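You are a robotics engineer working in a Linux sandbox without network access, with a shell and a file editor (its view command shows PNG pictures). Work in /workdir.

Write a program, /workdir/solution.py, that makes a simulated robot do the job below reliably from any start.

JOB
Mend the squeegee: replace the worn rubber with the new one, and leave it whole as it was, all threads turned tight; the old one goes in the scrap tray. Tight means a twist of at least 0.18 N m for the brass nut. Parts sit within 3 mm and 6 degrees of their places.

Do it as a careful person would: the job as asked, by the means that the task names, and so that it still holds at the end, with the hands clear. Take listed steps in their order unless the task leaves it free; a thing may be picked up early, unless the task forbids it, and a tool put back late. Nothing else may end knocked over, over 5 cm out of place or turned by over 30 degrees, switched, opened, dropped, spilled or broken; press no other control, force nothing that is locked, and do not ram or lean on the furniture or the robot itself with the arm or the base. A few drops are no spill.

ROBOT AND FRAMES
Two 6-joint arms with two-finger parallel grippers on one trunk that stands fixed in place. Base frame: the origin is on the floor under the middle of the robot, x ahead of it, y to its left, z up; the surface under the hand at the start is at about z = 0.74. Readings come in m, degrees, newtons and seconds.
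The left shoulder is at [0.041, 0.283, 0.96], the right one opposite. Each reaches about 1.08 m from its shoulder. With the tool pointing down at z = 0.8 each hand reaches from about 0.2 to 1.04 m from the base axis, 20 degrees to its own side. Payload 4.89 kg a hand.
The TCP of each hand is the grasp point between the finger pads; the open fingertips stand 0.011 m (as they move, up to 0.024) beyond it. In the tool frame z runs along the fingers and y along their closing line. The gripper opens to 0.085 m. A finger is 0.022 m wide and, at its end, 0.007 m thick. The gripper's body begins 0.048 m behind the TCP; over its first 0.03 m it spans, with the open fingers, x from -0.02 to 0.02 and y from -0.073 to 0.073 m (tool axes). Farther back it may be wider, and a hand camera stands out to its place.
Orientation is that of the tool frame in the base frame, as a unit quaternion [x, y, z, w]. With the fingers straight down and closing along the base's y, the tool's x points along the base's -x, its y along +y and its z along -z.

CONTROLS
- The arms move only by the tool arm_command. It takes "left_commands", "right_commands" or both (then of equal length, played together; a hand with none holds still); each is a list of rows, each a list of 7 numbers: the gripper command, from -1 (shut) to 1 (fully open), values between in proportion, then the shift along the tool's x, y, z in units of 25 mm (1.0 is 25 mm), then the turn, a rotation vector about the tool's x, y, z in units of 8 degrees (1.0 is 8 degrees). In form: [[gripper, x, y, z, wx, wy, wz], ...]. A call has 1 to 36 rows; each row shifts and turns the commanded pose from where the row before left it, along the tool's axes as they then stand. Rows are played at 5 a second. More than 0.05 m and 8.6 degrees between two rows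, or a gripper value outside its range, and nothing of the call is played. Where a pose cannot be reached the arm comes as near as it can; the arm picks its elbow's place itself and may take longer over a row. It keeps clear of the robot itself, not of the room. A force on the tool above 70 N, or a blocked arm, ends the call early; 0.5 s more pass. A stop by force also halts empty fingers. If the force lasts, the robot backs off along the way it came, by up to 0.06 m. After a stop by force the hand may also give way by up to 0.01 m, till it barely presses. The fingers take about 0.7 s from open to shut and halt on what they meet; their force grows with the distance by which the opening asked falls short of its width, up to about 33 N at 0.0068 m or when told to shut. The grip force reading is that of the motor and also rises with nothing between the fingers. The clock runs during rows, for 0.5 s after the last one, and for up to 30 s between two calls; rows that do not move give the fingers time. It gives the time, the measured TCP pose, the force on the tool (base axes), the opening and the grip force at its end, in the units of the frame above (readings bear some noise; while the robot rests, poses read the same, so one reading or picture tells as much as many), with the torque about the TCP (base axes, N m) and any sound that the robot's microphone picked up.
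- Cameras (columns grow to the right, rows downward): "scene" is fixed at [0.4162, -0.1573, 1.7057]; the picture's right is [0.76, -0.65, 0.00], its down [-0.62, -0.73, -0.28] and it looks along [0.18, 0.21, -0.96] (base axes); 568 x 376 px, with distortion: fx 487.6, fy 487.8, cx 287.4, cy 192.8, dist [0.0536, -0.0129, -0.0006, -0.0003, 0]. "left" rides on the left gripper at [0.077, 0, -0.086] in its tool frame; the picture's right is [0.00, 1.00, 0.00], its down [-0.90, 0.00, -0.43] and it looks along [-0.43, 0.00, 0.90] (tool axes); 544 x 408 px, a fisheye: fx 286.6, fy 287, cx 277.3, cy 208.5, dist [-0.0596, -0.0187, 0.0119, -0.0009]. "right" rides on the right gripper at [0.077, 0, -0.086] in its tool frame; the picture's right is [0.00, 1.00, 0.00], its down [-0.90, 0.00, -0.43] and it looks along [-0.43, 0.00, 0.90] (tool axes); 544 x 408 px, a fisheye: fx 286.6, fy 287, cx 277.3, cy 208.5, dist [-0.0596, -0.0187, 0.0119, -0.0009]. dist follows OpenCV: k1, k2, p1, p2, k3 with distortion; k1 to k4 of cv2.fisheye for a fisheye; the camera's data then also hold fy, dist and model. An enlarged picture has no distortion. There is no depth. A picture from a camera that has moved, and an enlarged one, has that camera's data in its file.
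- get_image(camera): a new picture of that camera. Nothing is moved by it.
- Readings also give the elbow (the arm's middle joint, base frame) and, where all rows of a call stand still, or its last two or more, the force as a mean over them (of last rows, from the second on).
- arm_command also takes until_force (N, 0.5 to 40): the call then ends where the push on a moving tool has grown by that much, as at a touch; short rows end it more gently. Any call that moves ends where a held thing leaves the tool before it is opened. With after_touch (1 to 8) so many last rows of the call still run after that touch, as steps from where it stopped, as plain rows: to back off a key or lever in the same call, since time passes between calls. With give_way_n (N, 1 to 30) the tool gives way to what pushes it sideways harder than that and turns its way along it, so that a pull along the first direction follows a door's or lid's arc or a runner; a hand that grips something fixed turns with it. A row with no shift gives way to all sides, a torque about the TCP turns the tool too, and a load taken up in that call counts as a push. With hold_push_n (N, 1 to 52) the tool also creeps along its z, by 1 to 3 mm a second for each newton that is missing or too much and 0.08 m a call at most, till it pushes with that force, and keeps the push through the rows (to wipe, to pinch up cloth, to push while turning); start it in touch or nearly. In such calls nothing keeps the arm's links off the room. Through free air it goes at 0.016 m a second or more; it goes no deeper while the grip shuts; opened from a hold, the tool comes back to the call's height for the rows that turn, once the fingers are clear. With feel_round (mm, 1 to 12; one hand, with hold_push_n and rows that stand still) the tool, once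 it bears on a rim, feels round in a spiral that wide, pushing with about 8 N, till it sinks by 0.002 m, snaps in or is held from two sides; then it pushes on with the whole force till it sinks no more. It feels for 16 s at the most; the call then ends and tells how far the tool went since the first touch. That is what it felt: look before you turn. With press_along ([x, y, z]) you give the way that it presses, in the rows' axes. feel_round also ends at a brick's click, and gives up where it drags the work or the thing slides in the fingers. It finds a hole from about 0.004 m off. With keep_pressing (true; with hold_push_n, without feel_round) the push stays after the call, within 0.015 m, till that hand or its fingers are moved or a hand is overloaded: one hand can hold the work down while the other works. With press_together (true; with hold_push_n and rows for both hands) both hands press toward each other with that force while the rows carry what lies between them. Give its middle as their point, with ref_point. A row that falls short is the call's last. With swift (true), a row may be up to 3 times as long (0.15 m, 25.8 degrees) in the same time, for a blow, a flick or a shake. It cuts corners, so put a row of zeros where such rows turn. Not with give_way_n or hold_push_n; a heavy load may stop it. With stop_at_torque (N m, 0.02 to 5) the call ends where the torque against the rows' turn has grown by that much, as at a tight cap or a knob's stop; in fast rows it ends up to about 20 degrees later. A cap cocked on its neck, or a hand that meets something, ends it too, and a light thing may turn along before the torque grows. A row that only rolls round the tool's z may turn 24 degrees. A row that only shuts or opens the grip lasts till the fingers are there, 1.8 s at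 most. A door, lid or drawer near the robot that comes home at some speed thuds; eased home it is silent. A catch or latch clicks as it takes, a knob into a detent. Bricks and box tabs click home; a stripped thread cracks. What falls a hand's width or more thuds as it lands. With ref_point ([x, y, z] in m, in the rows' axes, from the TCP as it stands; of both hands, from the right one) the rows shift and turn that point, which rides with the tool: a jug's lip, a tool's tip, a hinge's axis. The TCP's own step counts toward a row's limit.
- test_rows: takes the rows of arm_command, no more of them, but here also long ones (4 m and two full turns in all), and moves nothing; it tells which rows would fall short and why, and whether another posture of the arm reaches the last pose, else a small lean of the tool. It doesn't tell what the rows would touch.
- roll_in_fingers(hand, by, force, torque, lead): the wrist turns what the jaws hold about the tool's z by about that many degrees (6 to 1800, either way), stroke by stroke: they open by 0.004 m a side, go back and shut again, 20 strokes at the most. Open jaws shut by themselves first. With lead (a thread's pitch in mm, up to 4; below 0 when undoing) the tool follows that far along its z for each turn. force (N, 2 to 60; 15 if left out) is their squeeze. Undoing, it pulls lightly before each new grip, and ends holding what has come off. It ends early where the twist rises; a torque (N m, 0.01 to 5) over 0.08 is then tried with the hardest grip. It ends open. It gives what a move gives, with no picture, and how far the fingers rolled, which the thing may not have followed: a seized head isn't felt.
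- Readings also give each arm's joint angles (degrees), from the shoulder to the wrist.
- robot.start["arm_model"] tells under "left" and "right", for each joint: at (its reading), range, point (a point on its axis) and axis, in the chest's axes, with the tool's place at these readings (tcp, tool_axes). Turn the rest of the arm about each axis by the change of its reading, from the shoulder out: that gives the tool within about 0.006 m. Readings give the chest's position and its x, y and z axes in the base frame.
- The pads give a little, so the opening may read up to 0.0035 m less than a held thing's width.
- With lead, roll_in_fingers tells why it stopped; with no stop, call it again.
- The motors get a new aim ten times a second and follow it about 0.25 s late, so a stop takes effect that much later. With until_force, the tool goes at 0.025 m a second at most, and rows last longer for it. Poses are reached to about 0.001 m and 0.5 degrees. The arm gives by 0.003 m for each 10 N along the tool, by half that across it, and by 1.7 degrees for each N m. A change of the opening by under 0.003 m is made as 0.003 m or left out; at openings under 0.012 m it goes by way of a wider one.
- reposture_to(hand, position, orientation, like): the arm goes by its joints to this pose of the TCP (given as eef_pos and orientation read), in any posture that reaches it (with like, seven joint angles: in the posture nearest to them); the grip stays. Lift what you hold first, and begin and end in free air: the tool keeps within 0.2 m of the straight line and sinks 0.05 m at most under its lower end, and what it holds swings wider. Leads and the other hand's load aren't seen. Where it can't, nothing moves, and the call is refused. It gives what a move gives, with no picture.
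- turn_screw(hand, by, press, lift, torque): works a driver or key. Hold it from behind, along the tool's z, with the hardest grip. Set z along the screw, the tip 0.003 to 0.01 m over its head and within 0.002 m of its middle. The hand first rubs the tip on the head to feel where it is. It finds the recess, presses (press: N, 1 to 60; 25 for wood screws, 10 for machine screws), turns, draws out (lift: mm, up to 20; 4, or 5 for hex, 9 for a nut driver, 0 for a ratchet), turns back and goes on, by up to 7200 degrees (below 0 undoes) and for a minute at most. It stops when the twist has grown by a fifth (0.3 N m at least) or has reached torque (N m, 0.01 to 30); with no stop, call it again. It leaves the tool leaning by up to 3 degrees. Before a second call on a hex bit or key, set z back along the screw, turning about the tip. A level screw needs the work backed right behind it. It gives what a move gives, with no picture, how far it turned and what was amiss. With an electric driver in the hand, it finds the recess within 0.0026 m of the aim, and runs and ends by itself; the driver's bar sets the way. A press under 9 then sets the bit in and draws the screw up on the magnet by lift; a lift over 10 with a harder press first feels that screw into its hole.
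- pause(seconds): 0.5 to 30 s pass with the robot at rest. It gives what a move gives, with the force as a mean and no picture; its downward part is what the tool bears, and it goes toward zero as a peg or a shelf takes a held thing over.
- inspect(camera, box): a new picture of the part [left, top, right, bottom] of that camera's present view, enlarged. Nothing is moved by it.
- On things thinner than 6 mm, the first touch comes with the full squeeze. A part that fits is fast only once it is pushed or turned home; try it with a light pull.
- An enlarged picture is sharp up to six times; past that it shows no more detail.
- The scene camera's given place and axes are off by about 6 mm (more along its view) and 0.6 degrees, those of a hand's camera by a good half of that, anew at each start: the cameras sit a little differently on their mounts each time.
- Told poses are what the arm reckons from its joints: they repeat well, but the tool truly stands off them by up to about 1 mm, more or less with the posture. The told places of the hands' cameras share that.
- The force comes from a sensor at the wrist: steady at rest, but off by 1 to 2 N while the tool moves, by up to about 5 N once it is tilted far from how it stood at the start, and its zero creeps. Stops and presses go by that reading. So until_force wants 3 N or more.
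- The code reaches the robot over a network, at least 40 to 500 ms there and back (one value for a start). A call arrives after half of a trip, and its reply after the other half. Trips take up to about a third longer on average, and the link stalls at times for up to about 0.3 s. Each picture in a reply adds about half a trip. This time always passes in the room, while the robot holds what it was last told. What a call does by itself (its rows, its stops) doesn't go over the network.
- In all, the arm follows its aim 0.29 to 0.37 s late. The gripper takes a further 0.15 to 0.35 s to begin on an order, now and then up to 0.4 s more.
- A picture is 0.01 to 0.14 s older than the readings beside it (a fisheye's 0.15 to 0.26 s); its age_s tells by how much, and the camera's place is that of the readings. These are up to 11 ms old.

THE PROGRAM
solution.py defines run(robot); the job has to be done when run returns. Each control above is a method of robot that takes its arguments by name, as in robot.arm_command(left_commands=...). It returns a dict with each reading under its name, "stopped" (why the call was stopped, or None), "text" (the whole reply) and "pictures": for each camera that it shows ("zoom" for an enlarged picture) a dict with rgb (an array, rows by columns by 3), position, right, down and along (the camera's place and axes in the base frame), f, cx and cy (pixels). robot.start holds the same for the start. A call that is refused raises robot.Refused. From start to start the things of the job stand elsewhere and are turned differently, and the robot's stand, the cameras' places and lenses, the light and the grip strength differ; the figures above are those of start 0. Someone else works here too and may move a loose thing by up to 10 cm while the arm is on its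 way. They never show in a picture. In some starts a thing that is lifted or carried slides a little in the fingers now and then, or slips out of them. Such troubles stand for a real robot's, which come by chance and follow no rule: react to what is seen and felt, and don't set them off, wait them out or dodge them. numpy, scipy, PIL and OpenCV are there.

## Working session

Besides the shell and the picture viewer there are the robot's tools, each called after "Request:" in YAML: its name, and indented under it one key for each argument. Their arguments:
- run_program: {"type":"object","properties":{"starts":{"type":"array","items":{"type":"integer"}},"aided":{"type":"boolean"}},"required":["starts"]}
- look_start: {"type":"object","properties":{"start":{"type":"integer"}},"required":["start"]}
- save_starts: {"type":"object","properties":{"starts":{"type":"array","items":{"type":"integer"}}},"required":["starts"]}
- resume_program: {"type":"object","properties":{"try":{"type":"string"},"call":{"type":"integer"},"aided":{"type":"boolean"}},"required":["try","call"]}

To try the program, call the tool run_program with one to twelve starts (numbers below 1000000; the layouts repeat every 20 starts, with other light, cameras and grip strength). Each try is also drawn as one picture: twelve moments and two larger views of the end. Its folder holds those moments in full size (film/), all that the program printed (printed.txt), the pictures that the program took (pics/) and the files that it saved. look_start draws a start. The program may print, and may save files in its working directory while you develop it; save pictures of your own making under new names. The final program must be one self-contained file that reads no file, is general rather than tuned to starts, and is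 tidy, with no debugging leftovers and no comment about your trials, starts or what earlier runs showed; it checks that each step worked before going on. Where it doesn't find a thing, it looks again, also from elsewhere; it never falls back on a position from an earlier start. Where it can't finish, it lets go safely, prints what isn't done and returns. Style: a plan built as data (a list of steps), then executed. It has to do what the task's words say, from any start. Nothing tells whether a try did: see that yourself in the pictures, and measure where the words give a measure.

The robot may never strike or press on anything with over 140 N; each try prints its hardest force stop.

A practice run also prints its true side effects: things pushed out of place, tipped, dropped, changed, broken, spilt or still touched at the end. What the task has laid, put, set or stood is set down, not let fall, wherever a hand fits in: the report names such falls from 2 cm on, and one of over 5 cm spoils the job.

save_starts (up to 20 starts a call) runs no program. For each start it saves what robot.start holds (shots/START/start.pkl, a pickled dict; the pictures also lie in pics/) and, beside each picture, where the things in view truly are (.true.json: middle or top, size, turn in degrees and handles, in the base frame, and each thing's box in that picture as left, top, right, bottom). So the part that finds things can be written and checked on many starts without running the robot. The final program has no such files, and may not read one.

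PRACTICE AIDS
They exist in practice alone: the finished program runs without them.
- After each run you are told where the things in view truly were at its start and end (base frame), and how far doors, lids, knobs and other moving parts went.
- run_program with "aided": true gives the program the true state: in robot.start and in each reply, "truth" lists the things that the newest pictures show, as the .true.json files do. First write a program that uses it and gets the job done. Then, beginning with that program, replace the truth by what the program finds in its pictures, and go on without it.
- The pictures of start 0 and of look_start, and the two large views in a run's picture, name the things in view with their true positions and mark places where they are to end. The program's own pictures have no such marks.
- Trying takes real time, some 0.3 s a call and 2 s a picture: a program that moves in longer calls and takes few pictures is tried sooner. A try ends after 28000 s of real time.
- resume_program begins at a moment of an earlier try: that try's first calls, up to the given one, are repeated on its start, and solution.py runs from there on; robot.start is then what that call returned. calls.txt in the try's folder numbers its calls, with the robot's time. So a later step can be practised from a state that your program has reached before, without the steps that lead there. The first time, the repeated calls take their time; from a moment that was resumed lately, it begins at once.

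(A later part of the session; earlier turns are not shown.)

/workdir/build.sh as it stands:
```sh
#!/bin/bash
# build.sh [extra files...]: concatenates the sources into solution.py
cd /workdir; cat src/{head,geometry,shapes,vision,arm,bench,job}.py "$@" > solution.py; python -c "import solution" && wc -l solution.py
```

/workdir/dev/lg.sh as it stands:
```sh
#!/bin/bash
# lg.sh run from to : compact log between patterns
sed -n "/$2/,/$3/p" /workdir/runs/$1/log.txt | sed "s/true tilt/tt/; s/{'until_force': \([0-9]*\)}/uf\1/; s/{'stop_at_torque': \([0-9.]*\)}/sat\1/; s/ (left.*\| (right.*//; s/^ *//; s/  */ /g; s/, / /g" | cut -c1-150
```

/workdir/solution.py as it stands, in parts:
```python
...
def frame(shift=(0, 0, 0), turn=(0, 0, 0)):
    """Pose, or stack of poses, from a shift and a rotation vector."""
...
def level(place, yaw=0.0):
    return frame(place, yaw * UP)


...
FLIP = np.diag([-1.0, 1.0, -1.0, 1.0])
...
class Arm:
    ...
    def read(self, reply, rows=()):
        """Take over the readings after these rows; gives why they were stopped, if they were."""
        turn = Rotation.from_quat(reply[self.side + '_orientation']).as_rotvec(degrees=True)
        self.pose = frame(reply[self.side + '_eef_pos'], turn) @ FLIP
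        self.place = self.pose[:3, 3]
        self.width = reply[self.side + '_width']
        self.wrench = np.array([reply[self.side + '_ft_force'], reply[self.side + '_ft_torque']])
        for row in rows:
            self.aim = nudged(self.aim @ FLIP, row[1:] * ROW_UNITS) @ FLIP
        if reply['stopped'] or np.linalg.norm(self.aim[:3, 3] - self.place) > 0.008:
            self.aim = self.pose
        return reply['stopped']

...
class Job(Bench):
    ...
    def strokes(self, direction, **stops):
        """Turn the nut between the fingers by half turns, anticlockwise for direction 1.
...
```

```bash
cd /workdir && dev/lg.sh 013_start9 '== put nut 2' END | head -150
```

```text
== put nut 2 on and turn it tight (call 329 750s)
.330 754s l n10 [0.4992 0.4009 0.9998] y0.2 t0.2 w 0.0852 f [0.2 -0.4 -0.2] tz 0.01 
.331 758s r n17 [0.6301 0.0211 0.8524] y89.7 t0.2 w 0.0444 f [-0.2 -1.0 -0.1] tz 0.01 
.334 760s r n4 [ 0.6297 -0.0497 0.8525] y89.7 t0.2 w 0.0444 f [-0.3 0.1 -0.3] tz -0.02 
search brass nut v[58 59] [ 0.6095 -0.0347 0.7829] y35.5 t0.0 col -0.40 edg 0.39 ERR [87.5 4.3 30.9] yaw -54.5 tt 0
best handle v[58 59] [ 0.6299 -0.0397 0.778 ] y-90.3 t0.0 col 0.15 edg 0.93 ERR [-0.1 0.4 -1. ] yaw -0.3 tt 0
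.337 764s r n6 [0.5229 0.0209 0.8528] y89.7 t0.2 w 0.0444 f [0.7 -0.1 0.1] tz -0.01 
.340 766s r n5 [ 0.5225 -0.0491 0.8525] y89.7 t0.2 w 0.0444 f [0.0 0.5 -0.7] tz 0.02 
search brass nut v[60 61] [ 0.5226 -0.0391 0.7518] y89.8 t0.0 col 0.98 edg 0.98 ERR [ 0.6 -0.1 -0.2] yaw -0.2 tt 0
.343 769s r n5 [ 0.5228 -0.0389 0.8068] y89.7 t0.2 w 0.0304 f [-0.4 -0.1 -1.1] tz 0.01 
.344 772s r n10 [ 0.5223 -0.0392 0.7785] y89.7 t0.2 w 0.0304 f [0.6 -0.5 0.2] tz 0.01 uf4 
.345 774s r n1 [ 0.5223 -0.0392 0.7785] y89.7 t0.2 w 0.0139 f [0.7 -0.3 0.3] tz 0.02 
.346 776s r n9 [ 0.522 -0.0393 0.8222] y89.7 t0.2 w 0.0139 f [0.0 -0.2 -0.8] tz -0.01 uf12 
.347 779s r n9 [ 0.63 -0.0393 0.8222] y117.3 t0.4 w 0.0139 f [0.5 -0.1 -0.4] tz 0.03 
refine brass nut v[62 62] [ 0.6304 -0.0391 0.7947] y118.0 t1.2 col 0.55 edg 0.92 ERR [ 0.3 0. -1.3] yaw 0.0 tt 0
.350 780s r n3 [ 0.63 -0.0392 0.8221] y116.9 t0.4 w 0.0139 f [-0.8 0.7 -1.2] tz -0.01 
.351 781s r n2 [ 0.6302 -0.0393 0.817 ] y116.9 t0.4 w 0.0139 f [0.2 -0.5 -0.9] tz -0.02 uf4 
.352 784s r n13 [ 0.6297 -0.0394 0.8115] y116.9 t0.4 w 0.0139 f [0.0 0.8 -0.5] tz 0.01 uf3 STOP8
.353 785s r n3 [ 0.6297 -0.0394 0.8115] y116.9 t0.5 w 0.0139 f [-0.5 0.4 1.8] tz 0.01 
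.354 788s r n10 [ 0.6297 -0.0395 0.8109] y-67.7 t0.3 w 0.0139 f [0.1 -0.6 2.5] tz 0.03 sat0.1 
.355 792s r n10 [ 0.6298 -0.0393 0.8098] y112.4 t0.2 w 0.0439 f [0.5 0.9 -1.5] tz 0.03 
.356 795s r n9 [ 0.6299 -0.0401 0.8095] y-67.7 t0.1 w 0.0139 f [2.0 -3.0 1.7] tz 0.07 sat0.1 
.357 798s r n10 [ 0.6301 -0.0396 0.8085] y112.7 t0.3 w 0.0439 f [0.5 -0.5 -1.1] tz 0.02 
.358 802s r n9 [ 0.6298 -0.0396 0.808 ] y-67.4 t0.2 w 0.0139 f [0.4 -0.1 -0.6] tz 0.03 sat0.1 
.359 805s r n10 [ 0.6297 -0.0395 0.8078] y112.4 t0.3 w 0.0439 f [0.3 0.1 -0.6] tz 0.0 
.360 810s r n9 [ 0.6299 -0.0398 0.8074] y-67.7 t0.2 w 0.0139 f [0.0 -0.5 1.2] tz 0.02 sat0.1 
.361 813s r n10 [ 0.6301 -0.0399 0.8069] y112.4 t0.3 w 0.0439 f [-0.1 -0.3 -1.0] tz 0.0 
.362 817s r n9 [ 0.6299 -0.0395 0.8064] y-67.6 t0.1 w 0.0139 f [0.0 0.8 -1.2] tz 0.0 sat0.1 
.363 820s r n10 [ 0.6299 -0.0392 0.8059] y112.6 t0.3 w 0.0439 f [0.3 0.5 -0.1] tz -0.01 
.364 824s r n9 [ 0.6302 -0.0399 0.8054] y-67.2 t0.1 w 0.0139 f [0.0 0.3 -0.9] tz 0.02 sat0.1 
.365 828s r n10 [ 0.6303 -0.0398 0.8057] y112.6 t0.3 w 0.0439 f [0.3 -0.2 -1.5] tz 0.01 
.366 831s r n9 [ 0.6301 -0.0394 0.8052] y-67.4 t0.3 w 0.0139 f [-0.3 0.1 2.3] tz 0.04 sat0.1 
.367 834s r n10 [ 0.6297 -0.0394 0.8044] y112.6 t0.2 w 0.0439 f [0.6 -0.6 -0.3] tz 0.02 
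.368 838s r n9 [ 0.6299 -0.0398 0.804 ] y-67.3 t0.2 w 0.0139 f [0.4 -0.6 -1.2] tz 0.03 sat0.1 
.369 841s r n10 [ 0.63 -0.0397 0.8043] y112.8 t0.3 w 0.0439 f [0.7 -0.6 -0.5] tz 0.02 
.370 844s r n9 [ 0.6299 -0.0392 0.8037] y-67.8 t0.1 w 0.0139 f [-0.5 -0.2 1.7] tz 0.03 sat0.1 
.371 847s r n10 [ 0.6303 -0.0401 0.8028] y112.6 t0.2 w 0.0439 f [0.2 -0.3 -0.9] tz 0.03 
.372 852s r n9 [ 0.6298 -0.0393 0.8034] y-67.4 t0.2 w 0.0139 f [-1.1 1.9 -1.0] tz 0.11 sat0.1 
.373 855s r n10 [ 0.6303 -0.0398 0.8033] y112.6 t0.4 w 0.0439 f [0.3 0.3 -1.1] tz 0.0 
.374 858s r n9 [ 0.6299 -0.0394 0.8036] y-36.4 t0.0 w 0.0139 f [0.8 0.0 -0.2] tz -0.02 sat0.1 STOP9
.375 860s r n3 [ 0.6299 -0.0393 0.8036] y-40.6 t0.0 w 0.0139 f [1.0 0.4 -0.5] tz 0.04 
.376 861s r n3 [ 0.6299 -0.0393 0.8036] y-45.6 t0.0 w 0.0139 f [0.0 0.0 -0.8] tz 0.06 
.377 862s r n3 [ 0.6299 -0.0393 0.8036] y-50.7 t0.0 w 0.0139 f [0.4 -0.4 -0.5] tz 0.07 
.378 864s r n3 [ 0.6299 -0.0393 0.8036] y-55.8 t0.0 w 0.0139 f [-0.4 0.2 -0.6] tz 0.05 
.379 865s r n3 [ 0.63 -0.0393 0.8036] y-60.8 t0.0 w 0.0139 f [0.4 -0.1 -1.5] tz 0.05 
.380 866s r n3 [ 0.63 -0.0393 0.8036] y-65.7 t0.0 w 0.0139 f [0.2 0.0 -0.8] tz 0.06 
.381 868s r n3 [ 0.63 -0.0393 0.8036] y-70.9 t0.0 w 0.0139 f [0.7 -0.8 -1.0] tz 0.07 
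.382 869s r n3 [ 0.63 -0.0393 0.8036] y-75.6 t0.0 w 0.0139 f [-0.2 -0.4 -0.6] tz 0.07 
.383 872s r n10 [ 0.6298 -0.0394 0.8055] y104.3 t0.3 w 0.0439 f [0.0 0.4 -0.7] tz 0.01 
.384 876s r n9 [ 0.63 -0.0397 0.8049] y-67.0 t0.1 w 0.0137 f [0.5 -1.0 -0.7] tz 0.06 sat0.1 
.385 879s r n10 [ 0.6299 -0.0393 0.805 ] y113.3 t0.3 w 0.0444 f [0.2 0.3 -1.6] tz -0.01 
.386 881s r n9 [ 0.6297 -0.0392 0.8052] y96.2 t0.2 w 0.0132 f [-1.6 -0.1 -1.3] tz -0.12 sat0.1 STOP4
.387 882s r n3 [ 0.6297 -0.0394 0.8052] y94.8 t0.2 w 0.0127 f [1.0 -0.2 0.1] tz 0.19 
.388 884s r n3 [ 0.6297 -0.0394 0.8052] y89.9 t0.2 w 0.0127 f [0.9 -1.9 0.7] tz 0.18 
.389 885s r n3 [ 0.6296 -0.0394 0.8052] y85.1 t0.2 w 0.0127 f [1.4 0.9 -0.6] tz 0.16 
.390 886s r n3 [ 0.6295 -0.0394 0.8052] y80.0 t0.2 w 0.0127 f [0.0 0.3 -1.8] tz 0.28 
.391 888s r n3 [ 0.6293 -0.0394 0.8052] y75.1 t0.2 w 0.0127 f [-0.6 -0.4 -0.4] tz 0.25 
.392 889s r n3 [ 0.6294 -0.0394 0.8052] y70.0 t0.1 w 0.0132 f [-3.2 -0.2 -0.4] tz 0.32 
.393 890s r n3 [ 0.6294 -0.0393 0.8052] y65.3 t0.1 w 0.0132 f [-3.1 -0.9 -0.4] tz 0.34 
.394 892s r n1 [ 0.6301 -0.039 0.8052] y64.6 t0.1 w 0.0444 f [0.4 -0.6 -0.9] tz 0.01 
.395 893s r n4 [ 0.6298 -0.0392 0.8407] y64.6 t0.1 w 0.0444 f [0.1 -0.5 -1.5] tz 0.01 
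.396 896s r n7 [0.6266 0.0199 0.8532] y92.8 t0.2 w 0.0444 f [0.6 -0.2 0.3] tz -0.03 
.399 897s r n4 [ 0.6307 -0.0496 0.8532] y92.8 t0.2 w 0.0444 f [0.1 -1.0 0.0] tz 0.0 
search brass nut v[63 64] [ 0.6292 -0.0394 0.7783] y-92.1 t0.0 col 0.99 edg 0.92 ERR [ 0.2 0.6 -0.7] yaw -1.1 tt 0
== put nut 1 on and turn it tight (call 401 897s)
.402 901s r n7 [0.6224 0.0948 0.8527] y92.8 t0.2 w 0.0444 f [0.0 -0.7 -0.3] tz 0.01 
.405 902s r n4 [0.6311 0.0251 0.8533] y89.9 t0.2 w 0.0444 f [0.0 0.0 -1.1] tz 0.0 
search brass nut v[65 66] [0.6176 0.0331 0.7801] y-14.6 t0.0 col -0.37 edg 0.35 ERR [-11.4 73.1 1.1] yaw 76.4 tt 0
best handle v[65 66] [ 0.6297 -0.0391 0.778 ] y-90.3 t0.0 col 0.19 edg 0.98 ERR [ 0.7 0. -1. ] yaw -0.3 tt 0
.408 906s r n6 [0.5447 0.0932 0.8536] y68.5 t0.3 w 0.0444 f [1.3 -0.2 -1.2] tz 0.0 
.411 908s r n5 [0.5186 0.0282 0.8528] y68.5 t0.3 w 0.0444 f [-0.1 -0.3 -0.8] tz 0.0 
search brass nut v[67 68] [0.5218 0.0372 0.7515] y67.8 t0.0 col 0.97 edg 0.97 ERR [-0.2 0.2 -0.5] yaw -0.2 tt 0
.414 911s r n5 [0.5225 0.0369 0.8073] y68.0 t0.3 w 0.0304 f [0.0 -0.3 -0.8] tz 0.02 
.415 914s r n10 [0.5227 0.0371 0.7792] y68.0 t0.3 w 0.0304 f [0.2 0.3 -0.6] tz 0.03 uf4 
.416 915s r n1 [0.5227 0.0371 0.7792] y68.0 t0.3 w 0.0139 f [0.5 0.2 -0.8] tz 0.03 
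.417 918s r n9 [0.5223 0.0371 0.8226] y68.0 t0.3 w 0.0139 f [0.7 -0.3 -0.9] tz -0.01 uf12 
.418 921s r n10 [0.6306 0.0351 0.8234] y117.9 t0.1 w 0.0139 f [-0.4 -0.9 -0.5] tz -0.01 
refine brass nut v[69 69] [0.6311 0.0339 0.7961] y118.1 t2.1 col 0.60 edg 0.92 ERR [ 0. -0.8 0.1] yaw 0.1 tt 0
.421 922s r n3 [0.6292 0.0357 0.8223] y117.9 t0.1 w 0.0139 f [0.5 -0.6 -0.9] tz 0.02 
.422 924s r n4 [0.6289 0.0361 0.8225] y117.9 t0.1 w 0.0139 f [0.7 -0.2 -1.1] tz 0.01 
.423 925s r n4 [0.6279 0.036 0.8221] y117.9 t0.1 w 0.0139 f [0.7 0.1 -1.2] tz 0.02 
.424 926s r n2 [0.628 0.036 0.8169] y117.9 t0.1 w 0.0139 f [1.0 -0.3 -1.3] tz 0.02 uf4 
.425 928s r n13 [0.628 0.0363 0.8154] y117.9 t0.1 w 0.0139 f [0.5 -1.2 -1.3] tz 0.0 uf3 STOP5
!! FAILED Failed('the nut does not go onto the stud')
== let go and look again (call 425 928s)
.426 930s r n5 [0.6285 0.0361 0.8271] y117.9 t0.1 w 0.0139 f [0.4 0.1 -0.9] tz -0.02 
.427 933s r n10 [0.5223 0.0387 0.8269] y67.7 t0.4 w 0.0139 f [0.3 -0.5 -0.8] tz -0.02 
.428 936s r n15 [0.5223 0.0384 0.7838] y67.7 t0.3 w 0.0139 f [0.4 -0.4 -0.4] tz 0.01 uf4 
.429 939s r n13 [0.5221 0.0385 0.7788] y67.7 t0.3 w 0.0139 f [0.8 -1.3 -0.2] tz 0.02 uf3 STOP9
.430 940s r n1 [0.5221 0.0385 0.7787] y67.7 t0.4 w 0.0256 f [0.8 -1.0 -0.9] tz 0.02 
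.431 941s r n4 [0.5224 0.0385 0.8137] y67.7 t0.4 w 0.0256 f [0.0 -0.7 -0.4] tz -0.01 
.432 945s r n13 [ 0.61 -0.039 0.9175] y-0.3 t0.1 w 0.0852 f [0.2 -0.5 -0.5] tz -0.01 
search handle v[70] [ 0.6291 -0.0401 0.7781] y-90.6 t0.0 col 0.76 edg 0.46 ERR [ 0.1 -0.8 -0.9] yaw -0.6 tt 0
.434 949s r n14 [ 0.6092 -0.0406 0.8679] y89.0 t0.2 w 0.0852 f [0.8 -0.5 -0.3] tz 0.02 
search handle v[70 71] [ 0.6294 -0.0391 0.7781] y-90.3 t0.0 col 0.76 edg 0.44 ERR [ 0.4 0. -0.9] yaw -0.3 tt 0
== put nut 1 on and turn it tight (call 435 949s)
.436 953s r n6 [0.6306 0.0951 0.8527] y89.4 t0.1 w 0.0444 f [-0.3 -0.8 -0.7] tz 0.0 
.439 955s r n5 [0.6303 0.0249 0.8525] y89.4 t0.2 w 0.0444 f [0.0 -0.4 -0.9] tz 0.01 
search brass nut v[72 73] [0.6155 0.0412 0.7829] y-91.0 t0.0 col -0.40 edg 0.57 ERR [-13.5 81.2 3.9] yaw 0.0 tt 0
best handle v[72 73] [ 0.6294 -0.0397 0.7782] y-90.7 t0.0 col 0.15 edg 0.95 ERR [ 0.4 -0.5 -0.8] yaw -0.7 tt 0
.442 959s r n6 [0.5444 0.0922 0.8529] y67.4 t0.1 w 0.0444 f [-0.1 0.0 -0.9] tz 0.02 
.445 961s r n5 [0.5179 0.0278 0.8529] y67.4 t0.1 w 0.0444 f [0.3 -0.3 -0.7] tz 0.01 
search brass nut v[74 75] [0.5226 0.0381 0.7512] y73.8 t0.0 col 0.98 edg 0.93 ERR [ 0.6 0.1 -0.8] yaw -1.2 tt 0
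.448 964s r n5 [0.523 0.0379 0.8063] y73.6 t0.1 w 0.0304 f [0.5 -0.5 -0.9] tz 0.03 
.449 967s r n10 [0.5232 0.038 0.7786] y73.6 t0.1 w 0.0304 f [0.1 -0.2 0.4] tz 0.01 uf4 
.450 968s r n1 [0.5227 0.0379 0.7782] y73.6 t0.1 w 0.0139 f [0.0 -0.3 -0.2] tz 0.01 
.451 971s r n9 [0.5227 0.0378 0.8215] y73.6 t0.1 w 0.0139 f [0.4 -0.6 -0.4] tz -0.02 uf12 
.452 974s r n9 [0.6299 0.0348 0.8203] y116.7 t0.2 w 0.0139 f [0.1 -1.1 -0.6] tz 0.04 
refine brass nut v[76 76] [0.6299 0.0347 0.7934] y117.4 t1.3 col 0.57 edg 0.94 ERR [-0.2 1. -1.6] yaw -0.6 tt 1
.455 975s r n3 [0.6299 0.0348 0.8204] y116.7 t0.2 w 0.0139 f [0.4 -0.8 -0.3] tz 0.03 
.456 977s r n4 [0.6299 0.0346 0.8213] y116.7 t0.2 w 0.0139 f [1.6 -0.5 -1.2] tz 0.01 
.457 978s r n4 [0.6296 0.0358 0.8213] y116.7 t0.2 w 0.0139 f [0.4 0.0 -0.1] tz 0.0 
.458 980s r n4 [0.63 0.0349 0.8215] y116.7 t0.2 w 0.0139 f [1.4 -0.6 -1.5] tz 0.0 
.459 981s r n4 [0.6297 0.0356 0.8223] y116.7 t0.2 w 0.0139 f [1.0 -0.8 -0.5] tz -0.01 
.460 983s r n3 [0.6296 0.0356 0.8158] y116.7 t0.2 w 0.0139 f [0.9 -1.0 -0.6] tz 0.02 uf4 
.461 985s r n13 [0.6293 0.0358 0.8104] y116.7 t0.1 w 0.0139 f [0.2 -0.1 0.2] tz 0.01 uf3 STOP8
.462 986s r n3 [0.6293 0.0358 0.8104] y116.7 t0.1 w 0.0139 f [0.2 -0.3 2.5] tz 0.02 
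.463 989s r n9 [0.6299 0.0351 0.8102] y-62.3 t0.1 w 0.0139 f [0.7 -0.8 2.6] tz 0.07 sat0.1 
.464 992s r n10 [0.6304 0.0356 0.8087] y118.0 t0.6 w 0.0439 f [0.6 -0.7 -0.5] tz 0.02 
.465 996s r n9 [0.6298 0.0354 0.8081] y-62.0 t0.4 w 0.0139 f [0.6 -1.1 0.1] tz 0.06 sat0.1 
.466 999s r n10 [0.6299 0.0355 0.8077] y118.2 t0.4 w 0.0439 f [0.6 -0.3 -0.8] tz 0.03 
.467 1003s r n9 [0.6299 0.0355 0.8073] y-61.8 t0.3 w 0.0139 f [0.3 -0.5 -0.1] tz 0.05 sat0.1 
.468 1006s r n10 [0.6299 0.0355 0.8073] y118.0 t0.3 w 0.0439 f [0.3 -0.8 0.1] tz 0.03 
.469 1010s r n9 [0.6298 0.0355 0.8065] y-62.0 t0.3 w 0.0139 f [1.2 -0.5 -1.3] tz 0.05 sat0.1 
.470 1013s r n10 [0.63 0.0355 0.806 ] y118.0 t0.3 w 0.0439 f [0.6 -0.5 -0.7] tz 0.01 
.471 1017s r n9 [0.6297 0.0352 0.8056] y-62.0 t0.4 w 0.0139 f [0.6 -1.1 -1.8] tz 0.02 sat0.1 
.472 1020s r n10 [0.6298 0.0349 0.8056] y118.2 t0.2 w 0.0439 f [-0.6 0.1 -0.5] tz 0.03 
.473 1023s r n9 [0.6296 0.0354 0.8051] y-62.4 t0.3 w 0.0139 f [-1.3 1.3 0.1] tz 0.06 sat0.1 
.474 1027s r n10 [0.6299 0.0348 0.8046] y118.0 t0.3 w 0.0439 f [0.3 -0.7 -1.1] tz 0.02 
.475 1031s r n9 [0.6294 0.0356 0.8039] y-62.1 t0.5 w 0.0139 f [-1.0 1.9 -0.8] tz 0.04 sat0.1 
.476 1034s r n10 [0.6295 0.0351 0.8035] y118.2 t0.3 w 0.0439 f [0.4 -0.1 -0.6] tz 0.01 
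.477 1038s r n9 [0.6299 0.0354 0.8033] y-61.8 t0.2 w 0.0139 f [0.7 -0.6 -0.6] tz 0.06 sat0.1 
.478 1041s r n10 [0.6298 0.0352 0.8039] y118.2 t0.4 w 0.0439 f [1.0 -0.2 -0.6] tz 0.01 
.479 1045s r n9 [0.6297 0.035 0.8034] y-62.0 t0.3 w 0.0139 f [0.4 -1.2 -1.2] tz 0.07 sat0.1 
.480 1048s r n10 [0.6297 0.0349 0.8039] y117.9 t0.3 w 0.0439 f [0.3 -1.2 -1.3] tz 0.02 
.481 1051s r n9 [0.6297 0.0352 0.8037] y-62.0 t0.4 w 0.0139 f [0.2 -0.9 -1.1] tz 0.07 sat0.1 
.482 1054s r n10 [0.6296 0.0351 0.8038] y118.2 t0.4 w 0.0439 f [0.4 -0.7 -0.9] tz 0.01 
.483 1058s r n9 [0.6296 0.0349 0.8031] y-61.8 t0.3 w 0.0139 f [0.6 0.2 -1.0] tz 0.01 sat0.1 
.484 1062s r n10 [0.6298 0.0348 0.8036] y118.2 t0.3 w 0.0439 f [-0.5 -0.5 -0.7] tz 0.01 
.485 1065s r n9 [0.6297 0.035 0.8032] y-62.0 t0.4 w 0.0139 f [-1.1 2.5 -0.8] tz 0.05 sat0.1 
.486 1068s r n10 [0.63 0.0349 0.8035] y118.0 t0.3 w 0.0439 f [0.5 -1.3 -1.5] tz -0.01 
.487 1070s r n9 [0.6297 0.0348 0.8035] y99.4 t0.3 w 0.0132 f [0.3 -0.4 -0.1] tz 0.0 sat0.1 STOP4
.488 1071s r n3 [0.6297 0.0348 0.8035] y95.3 t0.3 w 0.0132 f [1.0 -0.9 -1.0] tz 0.06 
.489 1073s r n3 [0.6297 0.0348 0.8035] y90.3 t0.3 w 0.0132 f [0.0 -0.9 0.5] tz 0.08 
.490 1074s r n3 [0.6297 0.0348 0.8035] y85.8 t0.2 w 0.0127 f [-0.7 -1.3 0.1] tz 0.16 
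.491 1075s r n3 [0.6297 0.0348 0.8035] y80.6 t0.2 w 0.0127 f [0.3 -1.0 0.7] tz 0.17 
.492 1077s r n3 [0.6297 0.0348 0.8035] y75.9 t0.2 w 0.0127 f [1.4 -0.3 -0.4] tz 0.25 
.493 1078s r n3 [0.6297 0.0348 0.8035] y71.0 t0.2 w 0.0132 f [1.1 0.0 -0.9] tz 0.33 
.494 1079s r n3 [0.6297 0.0348 0.8035] y66.2 t0.2 w 0.0132 f [1.7 0.2 -0.3] tz 0.4 
.495 1081s r n1 [0.6296 0.0348 0.8035] y65.1 t0.2 w 0.0439 f [1.1 -0.3 -0.4] tz 0.01 
```

```bash
cd /workdir && ./build.sh && cat > dev/t15.py <<'E'
import sys; sys.path.insert(0,'/workdir')
from solution import *
np.set_printoptions(precision=5, suppress=True, linewidth=200)
class R:
    def __init__(s):
        s.T = {k: level([.6284, .0354, .8058], -90.5) @ FLIP for k in ('left','right')}; s.start = s.rep()
    def rep(s):
        r = {'stopped': None}
        for k, T in s.T.items():
            r.update({k+'_eef_pos': T[:3,3].copy(), k+'_orientation': Rotation.from_matrix(T[:3,:3]).as_quat(), k+'_width': .014, k+'_ft_force': [0,0,0], k+'_ft_torque': [0,0,0]})
        return r
    def arm_command(s, right_commands):
        print(np.array(right_commands)[:, [0,3,6]].T)
        for row in right_commands: s.T['right'] = s.T['right'] @ frame(np.array(row[1:4])*.025, np.array(row[4:])*8)
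        return s.rep()
r = R(); j = Job(r); j.arm = j.arms[1]; j.frames = {a: level([.629,-.04,.778], -90) for a in j.arms}
for i, (h, _) in enumerate(j.strokes(1)):
    print(h, j.arm.place, j.arm.aim[:3,3])
    if i > 1: break
E
python dev/t15.py
```

```text
1182 solution.py
[[-1.      -1.      -1.      -1.      -1.      -1.      -1.      -1.      -1.      -1.      -1.     ]
 [ 0.      -0.00232 -0.00232 -0.00232 -0.00232 -0.00232 -0.00232 -0.00232 -0.00232 -0.00232 -0.00232]
 [ 0.      -2.60825 -2.60825 -2.60825 -2.60825 -2.60825 -2.60825 -2.60825 -2.60825 -2.60825 -2.60825]]
0.0009796116335919398 [0.6284  0.0354  0.80638] [0.6284  0.0354  0.80638]
[[ 0.03529  0.03529  0.03529  0.03529  0.03529  0.03529  0.03529  0.03529  0.03529  0.03529]
 [ 0.       0.      -0.      -0.      -0.      -0.      -0.      -0.      -0.      -0.     ]
 [ 0.      -0.       2.8125   2.8125   2.8125   2.8125   2.8125   2.8125   2.8125   2.8125 ]]
[[-1.     -1.     -1.     -1.     -1.     -1.     -1.     -1.     -1.    ]
 [ 0.     -0.0025 -0.0025 -0.0025 -0.0025 -0.0025 -0.0025 -0.0025 -0.0025]
 [ 0.     -2.8125 -2.8125 -2.8125 -2.8125 -2.8125 -2.8125 -2.8125 -2.8125]]
0.0014796116335919398 [0.6284  0.0354  0.80688] [0.6284  0.0354  0.80688]
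[[ 0.03529  0.03529  0.03529  0.03529  0.03529  0.03529  0.03529  0.03529  0.03529  0.03529]
 [ 0.      -0.      -0.      -0.      -0.      -0.      -0.      -0.      -0.      -0.     ]
 [ 0.      -0.       2.8125   2.8125   2.8125   2.8125   2.8125   2.8125   2.8125   2.8125 ]]
[[-1.     -1.     -1.     -1.     -1.     -1.     -1.     -1.     -1.    ]
 [ 0.     -0.0025 -0.0025 -0.0025 -0.0025 -0.0025 -0.0025 -0.0025 -0.0025]
 [ 0.     -2.8125 -2.8125 -2.8125 -2.8125 -2.8125 -2.8125 -2.8125 -2.8125]]
0.0019796116335919402 [0.6284  0.0354  0.80738] [0.6284  0.0354  0.80738]
```

```bash
cd /workdir && for s in 0 1 2 14; do echo "#### $s"; grep -n "==\|!!" runs/013_start$s/log.txt | cut -c1-150; done; grep -n -B6 -A2 "70 N\|force on\|over 70" runs/013_start*/log.txt | cut -c1-220 | head -50
```

```text
#### 0
1:== find the squeegee (call 0, 0s)
5:== measure it with the left hand (call 3, 5s)
22:== measure it with the right hand (call 17, 35s)
40:== find the new rubber (call 32, 74s)
48:== find the scrap tray (call 34, 78s)
56:== take nut 1 off (call 36, 82s)
98:== take nut 2 off (call 83, 215s)
140:== take nut 3 off (call 130, 340s)
171:!! FAILED Failed('the nut is not between the fingers')
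172:== let go and look again (call 163, 453s)
179:== take nut 3 off (call 169, 467s)
199:== lift the clamp bar and the worn rubber off (call 194, 515s)
230:!! FAILED Failed('the studs are still covered')
231:== let go and look again (call 215, 567s)
237:== lift the clamp bar and the worn rubber off (call 220, 578s)
270:== put the new rubber on the studs (call 242, 630s)
301:== put the clamp bar on the studs (call 272, 694s)
316:!! FAILED Failed('the views of the clamp bar do not agree')
317:== let go and look again (call 280, 711s)
323:== put the clamp bar on the studs (call 285, 725s)
338:!! FAILED Failed('the views of the clamp bar do not agree')
339:== let go and look again (call 293, 745s)
345:== put the clamp bar on the studs (call 298, 759s)
350:!! FAILED Failed('the right hand was stopped: stopped in row 6 (right hand): the force on the tool passed its limit at 100 N (the readings are fro
351:== let go and look again (call 301, 767s)
357:== put the clamp bar on the studs (call 306, 777s)
370:!! FAILED Failed('the views of the clamp bar do not agree')
371:== let go and look again (call 314, 796s)
377:== put the clamp bar on the studs (call 319, 809s)
390:!! FAILED Failed('the views of the clamp bar do not agree')
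391:== let go and look again (call 327, 826s)
397:== withdraw (call 332, 839s)
#### 1
1:== find the squeegee (call 0, 0s)
5:== measure it with the left hand (call 3, 5s)
22:== measure it with the right hand (call 17, 32s)
40:== find the new rubber (call 32, 68s)
48:== find the scrap tray (call 34, 72s)
56:== take nut 1 off (call 36, 76s)
98:== take nut 2 off (call 83, 208s)
140:== take nut 3 off (call 130, 329s)
182:== lift the clamp bar and the worn rubber off (call 177, 449s)
215:!! FAILED Failed('the studs are still covered')
216:== let go and look again (call 199, 499s)
222:== lift the clamp bar and the worn rubber off (call 204, 510s)
255:== put the new rubber on the studs (call 226, 560s)
285:== put the clamp bar on the studs (call 255, 619s)
300:!! FAILED Failed('the views of the clamp bar do not agree')
301:== let go and look again (call 263, 635s)
307:== put the clamp bar on the studs (call 268, 649s)
320:!! FAILED Failed('the views of the clamp bar do not agree')
321:== let go and look again (call 276, 666s)
327:== put the clamp bar on the studs (call 281, 679s)
343:!! FAILED Failed('the views of the clamp bar do not agree')
344:== let go and look again (call 290, 703s)
350:== put the clamp bar on the studs (call 295, 714s)
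370:!! FAILED Failed('the views of the clamp bar do not agree')
371:== let go and look again (call 305, 735s)
377:== put the clamp bar on the studs (call 310, 746s)
397:!! FAILED Failed('the views of the clamp bar do not agree')
398:== let go and look again (call 320, 767s)
404:== withdraw (call 325, 778s)
#### 2
1:== find the squeegee (call 0, 0s)
5:== measure it with the left hand (call 3, 6s)
23:== measure it with the right hand (call 18, 37s)
41:== find the new rubber (call 33, 74s)
49:== find the scrap tray (call 35, 79s)
64:== take nut 1 off (call 39, 87s)
92:!! FAILED Failed('the nut is not between the fingers')
93:== let go and look again (call 69, 178s)
100:== take nut 1 off (call 75, 191s)
111:!! FAILED Failed('the nut is not between the fingers')
112:== let go and look again (call 88, 221s)
119:== take nut 1 off (call 94, 232s)
128:!! FAILED Failed('the nut is not between the fingers')
129:== let go and look again (call 105, 255s)
136:== take nut 1 off (call 111, 267s)
149:!! FAILED Failed('the nut is not between the fingers')
150:== let go and look again (call 126, 304s)
157:== take nut 1 off (call 132, 316s)
168:!! FAILED Failed('the nut is not between the fingers')
169:== let go and look again (call 145, 345s)
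176:== withdraw (call 151, 357s)
#### 14
1:== find the squeegee (call 0, 0s)
5:== measure it with the left hand (call 3, 5s)
23:== measure it with the right hand (call 18, 34s)
41:== find the new rubber (call 33, 70s)
49:== find the scrap tray (call 35, 74s)
57:== take nut 1 off (call 37, 78s)
99:== take nut 2 off (call 84, 196s)
141:== take nut 3 off (call 131, 316s)
177:!! FAILED Failed('the part slipped out of the fingers')
178:== let go and look again (call 169, 424s)
185:== take nut 3 off (call 175, 435s)
205:== lift the clamp bar and the worn rubber off (call 202, 473s)
240:!! FAILED Failed('the studs are still covered')
241:== let go and look again (call 225, 525s)
247:== lift the clamp bar and the worn rubber off (call 230, 534s)
282:== put the new rubber on the studs (call 253, 585s)
314:== put the clamp bar on the studs (call 284, 646s)
329:!! FAILED Failed('the views of the clamp bar do not agree')
330:== let go and look again (call 292, 662s)
336:== put the clamp bar on the studs (call 297, 675s)
349:!! FAILED Failed('the views of the clamp bar do not agree')
350:== let go and look again (call 305, 691s)
356:== put the clamp bar on the studs (call 310, 704s)
369:!! FAILED Failed('the views of the clamp bar do not agree')
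370:== let go and look again (call 318, 721s)
376:== put the clamp bar on the studs (call 323, 734s)
383:!! FAILED Failed('the right hand was stopped: stopped in row 5 (right hand): the force on the tool passed its limit at 111 N (the readings are fro
384:== let go and look again (call 326, 742s)
390:== put the clamp bar on the studs (call 331, 752s)
407:!! FAILED Failed('the views of the clamp bar do not agree')
408:== let go and look again (call 339, 771s)
414:== withdraw (call 344, 784s)
runs/013_start0/log.txt-14-  refine clamp bar v[4, 4] [ 0.6292 -0.0408  0.7735] y-90.0 t0.7 col 0.70 edg 0.76 ERR [ 0.3 -0.7 -5.5] yaw 0.0 true tilt 0
runs/013_start0/log.txt-15-   .13 27s l n14 [ 0.6266 -0.0413  0.8532] y-89.8 t0.3 w 0.0853 f [0.0, 0.3, 0.3] tz 0.01   
runs/013_start0/log.txt-16-  search clamp bar v[5] [ 0.6278 -0.0378  0.779 ] y-90.0 t0.0 col 0.64 edg 0.55 ERR [-1.2  2.2 -0. ] yaw -0.0 true tilt 0
runs/013_start0/log.txt-17-  refine clamp bar v[5, 5] [ 0.628  -0.0399  0.7741] y-90.0 t0.0 col 0.81 edg 0.73 ERR [-1.   0.1 -4.9] yaw 0.0 true tilt 0
runs/013_start0/log.txt-18-  calibrate [ 1.4375  1.6026 -4.5286 -0.1241 -0.2193 -0.0707] [ 0.6288 -0.0398  0.779 ] -90.0 0.2
runs/013_start0/log.txt-19-   .16 31s l n6 [ 0.6288 -0.0775  0.8144] y-89.8 t0.1 w 0.0 f [-0.5, 0.1, 0.1] tz 0.01   
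runs/013_start0/log.txt:20:   .17 35s l n25 [ 0.6284 -0.0778  0.8026] y-89.8 t0.1 w 0.0 f [-0.3, 0.4, 1.1] tz 0.01 {'until_force': 3} STOP15 (left force on the tool changed b 
runs/013_start0/log.txt-21-  calibrate [ 1.4409  1.1811 -3.6316 -0.1215 -0.2203 -0.0709] [ 0.6288 -0.0398  0.778 ] -90.0 0.2
runs/013_start0/log.txt-22-== measure it with the right hand (call 17, 35s)
--
runs/013_start0/log.txt-32-  refine clamp bar v[8, 8] [ 0.6323 -0.0384  0.7757] y-89.5 t0.6 col 0.67 edg 0.81 ERR [ 3.4  1.6 -3.3] yaw 0.5 true tilt 0
runs/013_start0/log.txt-33-   .28 61s r n14 [ 0.6304 -0.0386  0.8544] y-89.8 t0.1 w 0.0853 f [-0.3, -0.3, -0.3] tz 0.01   
runs/013_start0/log.txt-34-  search clamp bar v[9] [ 0.6308 -0.042   0.779 ] y-89.7 t0.0 col 0.69 edg 0.62 ERR [ 1.8 -2.  -0. ] yaw 0.3 true tilt 0
runs/013_start0/log.txt-35-  refine clamp bar v[9, 9] [ 0.631  -0.0418  0.7764] y-89.6 t0.1 col 0.81 edg 0.78 ERR [ 2.  -1.8 -2.6] yaw 0.4 true tilt 0
runs/013_start0/log.txt-36-  calibrate [-0.9239 -0.2618 -3.5514  0.1624 -0.0703  0.0127] [ 0.6298 -0.0396  0.779 ] -89.62 0.16
runs/013_start0/log.txt-37-   .31 70s r n27 [ 0.6297 -0.0777  0.8155] y90.2 t0.3 w 0.0 f [0.2, 0.3, -0.1] tz 0.0   
runs/013_start0/log.txt:38:   .32 74s r n25 [ 0.6302 -0.0777  0.8034] y90.2 t0.3 w 0.0 f [-0.2, -0.4, 0.6] tz 0.01 {'until_force': 3} STOP16 (right force on the tool changed  
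runs/013_start0/log.txt-39-  calibrate [-0.9248 -0.3479 -3.3716  0.1624 -0.07    0.0117] [ 0.6298 -0.0396  0.7788] -89.62 0.16
runs/013_start0/log.txt-40-== find the new rubber (call 32, 74s)
--
runs/013_start0/log.txt-86-   .69 194s r n9 [0.6282 0.0357 0.8154] y118.4 t0.2 w 0.013 f [-0.1, -0.5, 0.2] tz 0.0   
runs/013_start0/log.txt-87-   .70 196s r n3 [0.6281 0.0357 0.8185] y118.2 t0.2 w 0.013 f [-0.2, -0.2, -0.3] tz -0.01   
runs/013_start0/log.txt-88-   .71 197s r n1 [0.6281 0.0357 0.8184] y118.2 t0.2 w 0.013 f [-0.2, -0.1, -0.4] tz -0.01   
runs/013_start0/log.txt-89-   .72 198s r n3 [0.6283 0.0354 0.8304] y118.2 t0.2 w 0.013 f [0.1, 0.1, -0.6] tz -0.01 {'until_force': 12}  
runs/013_start0/log.txt-90-   .73 201s r n9 [0.5203 0.0337 0.8329] y90.6 t0.5 w 0.013 f [0.2, -0.2, 0.1] tz 0.0   
runs/013_start0/log.txt-91-   .74 205s r n17 [0.5205 0.0342 0.784 ] y90.6 t0.5 w 0.013 f [-0.4, -0.1, 0.1] tz 0.0 {'until_force': 4}  
runs/013_start0/log.txt:92:   .75 207s r n13 [0.5205 0.0342 0.7825] y90.6 t0.5 w 0.013 f [-0.1, 0.0, 0.5] tz -0.01 {'until_force': 3} STOP5 (right force on the tool changed b 
runs/013_start0/log.txt-93-   .76 209s r n1 [0.5206 0.0343 0.7825] y90.6 t0.5 w 0.0252 f [-0.2, 0.2, 0.0] tz 0.0   
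runs/013_start0/log.txt-94-   .77 210s r n4 [0.5204 0.0341 0.8174] y90.6 t0.5 w 0.0252 f [-0.1, -0.1, -0.4] tz -0.02   
--
runs/013_start0/log.txt-128-   .116 319s r n9 [ 0.629  -0.0392  0.8155] y112.6 t0.1 w 0.013 f [0.0, -0.6, -0.1] tz 0.0   
runs/013_start0/log.txt-129-   .117 321s r n3 [ 0.6289 -0.0392  0.8186] y112.4 t0.1 w 0.013 f [0.1, -0.2, -0.5] tz -0.02   
runs/013_start0/log.txt-130-   .118 322s r n1 [ 0.6289 -0.0392  0.8186] y112.4 t0.1 w 0.013 f [0.0, -0.2, -0.4] tz -0.02   
runs/013_start0/log.txt-131-   .119 323s r n3 [ 0.6288 -0.0395  0.8307] y112.4 t0.1 w 0.013 f [-0.1, 0.0, -0.3] tz -0.02 {'until_force': 12}  
runs/013_start0/log.txt-132-   .120 326s r n9 [ 0.5217 -0.0413  0.834 ] y90.3 t0.3 w 0.013 f [0.4, 0.1, -0.5] tz 0.01   
runs/013_start0/log.txt-133-   .121 330s r n17 [ 0.5218 -0.0407  0.7849] y90.3 t0.3 w 0.013 f [0.5, -0.1, 0.0] tz 0.01 {'until_force': 4}  
runs/013_start0/log.txt:134:   .122 332s r n13 [ 0.5218 -0.0407  0.7826] y90.3 t0.3 w 0.013 f [0.4, -0.4, 0.2] tz 0.0 {'until_force': 3} STOP6 (right force on the tool changed b 
runs/013_start0/log.txt-135-   .123 334s r n1 [ 0.5219 -0.0407  0.7826] y90.3 t0.3 w 0.0252 f [0.5, -0.5, -0.2] tz 0.01   
runs/013_start0/log.txt-136-   .124 335s r n4 [ 0.5217 -0.0406  0.8172] y90.3 t0.3 w 0.0252 f [0.0, 0.0, -0.3] tz 0.0   
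--
runs/013_start0/log.txt-187-   .180 494s r n9 [ 0.6305 -0.114   0.8143] y106.6 t0.2 w 0.014 f [-2.4, -2.0, 0.3] tz 0.01   
runs/013_start0/log.txt-188-   .181 496s r n3 [ 0.6308 -0.1132  0.8172] y106.4 t0.2 w 0.014 f [-0.5, -0.1, -0.7] tz 0.0   
runs/013_start0/log.txt-189-   .182 497s r n1 [ 0.6308 -0.1132  0.8171] y106.4 t0.2 w 0.014 f [-0.2, 0.1, -0.4] tz 0.01   
runs/013_start0/log.txt-190-   .183 498s r n3 [ 0.6309 -0.1132  0.8294] y106.4 t0.2 w 0.014 f [0.1, 0.4, -0.5] tz 0.0 {'until_force': 12}  
runs/013_start0/log.txt-191-   .184 501s r n9 [ 0.5221 -0.1158  0.8318] y90.5 t0.3 w 0.014 f [0.2, 0.1, -0.4] tz 0.01   
runs/013_start0/log.txt-192-   .185 505s r n16 [ 0.5222 -0.1154  0.7836] y90.5 t0.3 w 0.014 f [-0.1, -0.4, 0.0] tz 0.02 {'until_force': 4}  
runs/013_start0/log.txt:193:   .186 507s r n13 [ 0.5223 -0.1155  0.7811] y90.5 t0.3 w 0.014 f [0.2, 0.1, 0.2] tz 0.01 {'until_force': 3} STOP6 (right force on the tool changed b 
runs/013_start0/log.txt-194-   .187 508s r n1 [ 0.5223 -0.1155  0.7811] y90.5 t0.3 w 0.0256 f [0.2, -0.1, -0.2] tz 0.01   
runs/013_start0/log.txt-195-   .188 510s r n4 [ 0.5221 -0.1154  0.8162] y90.5 t0.3 w 0.0256 f [0.3, 0.2, -0.8] tz 0.01   
runs/013_start0/log.txt-196-   .189 512s r n6 [ 0.5215 -0.0547  0.8531] y90.5 t0.4 w 0.0436 f [-0.1, -0.5, -0.2] tz 0.01   
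```

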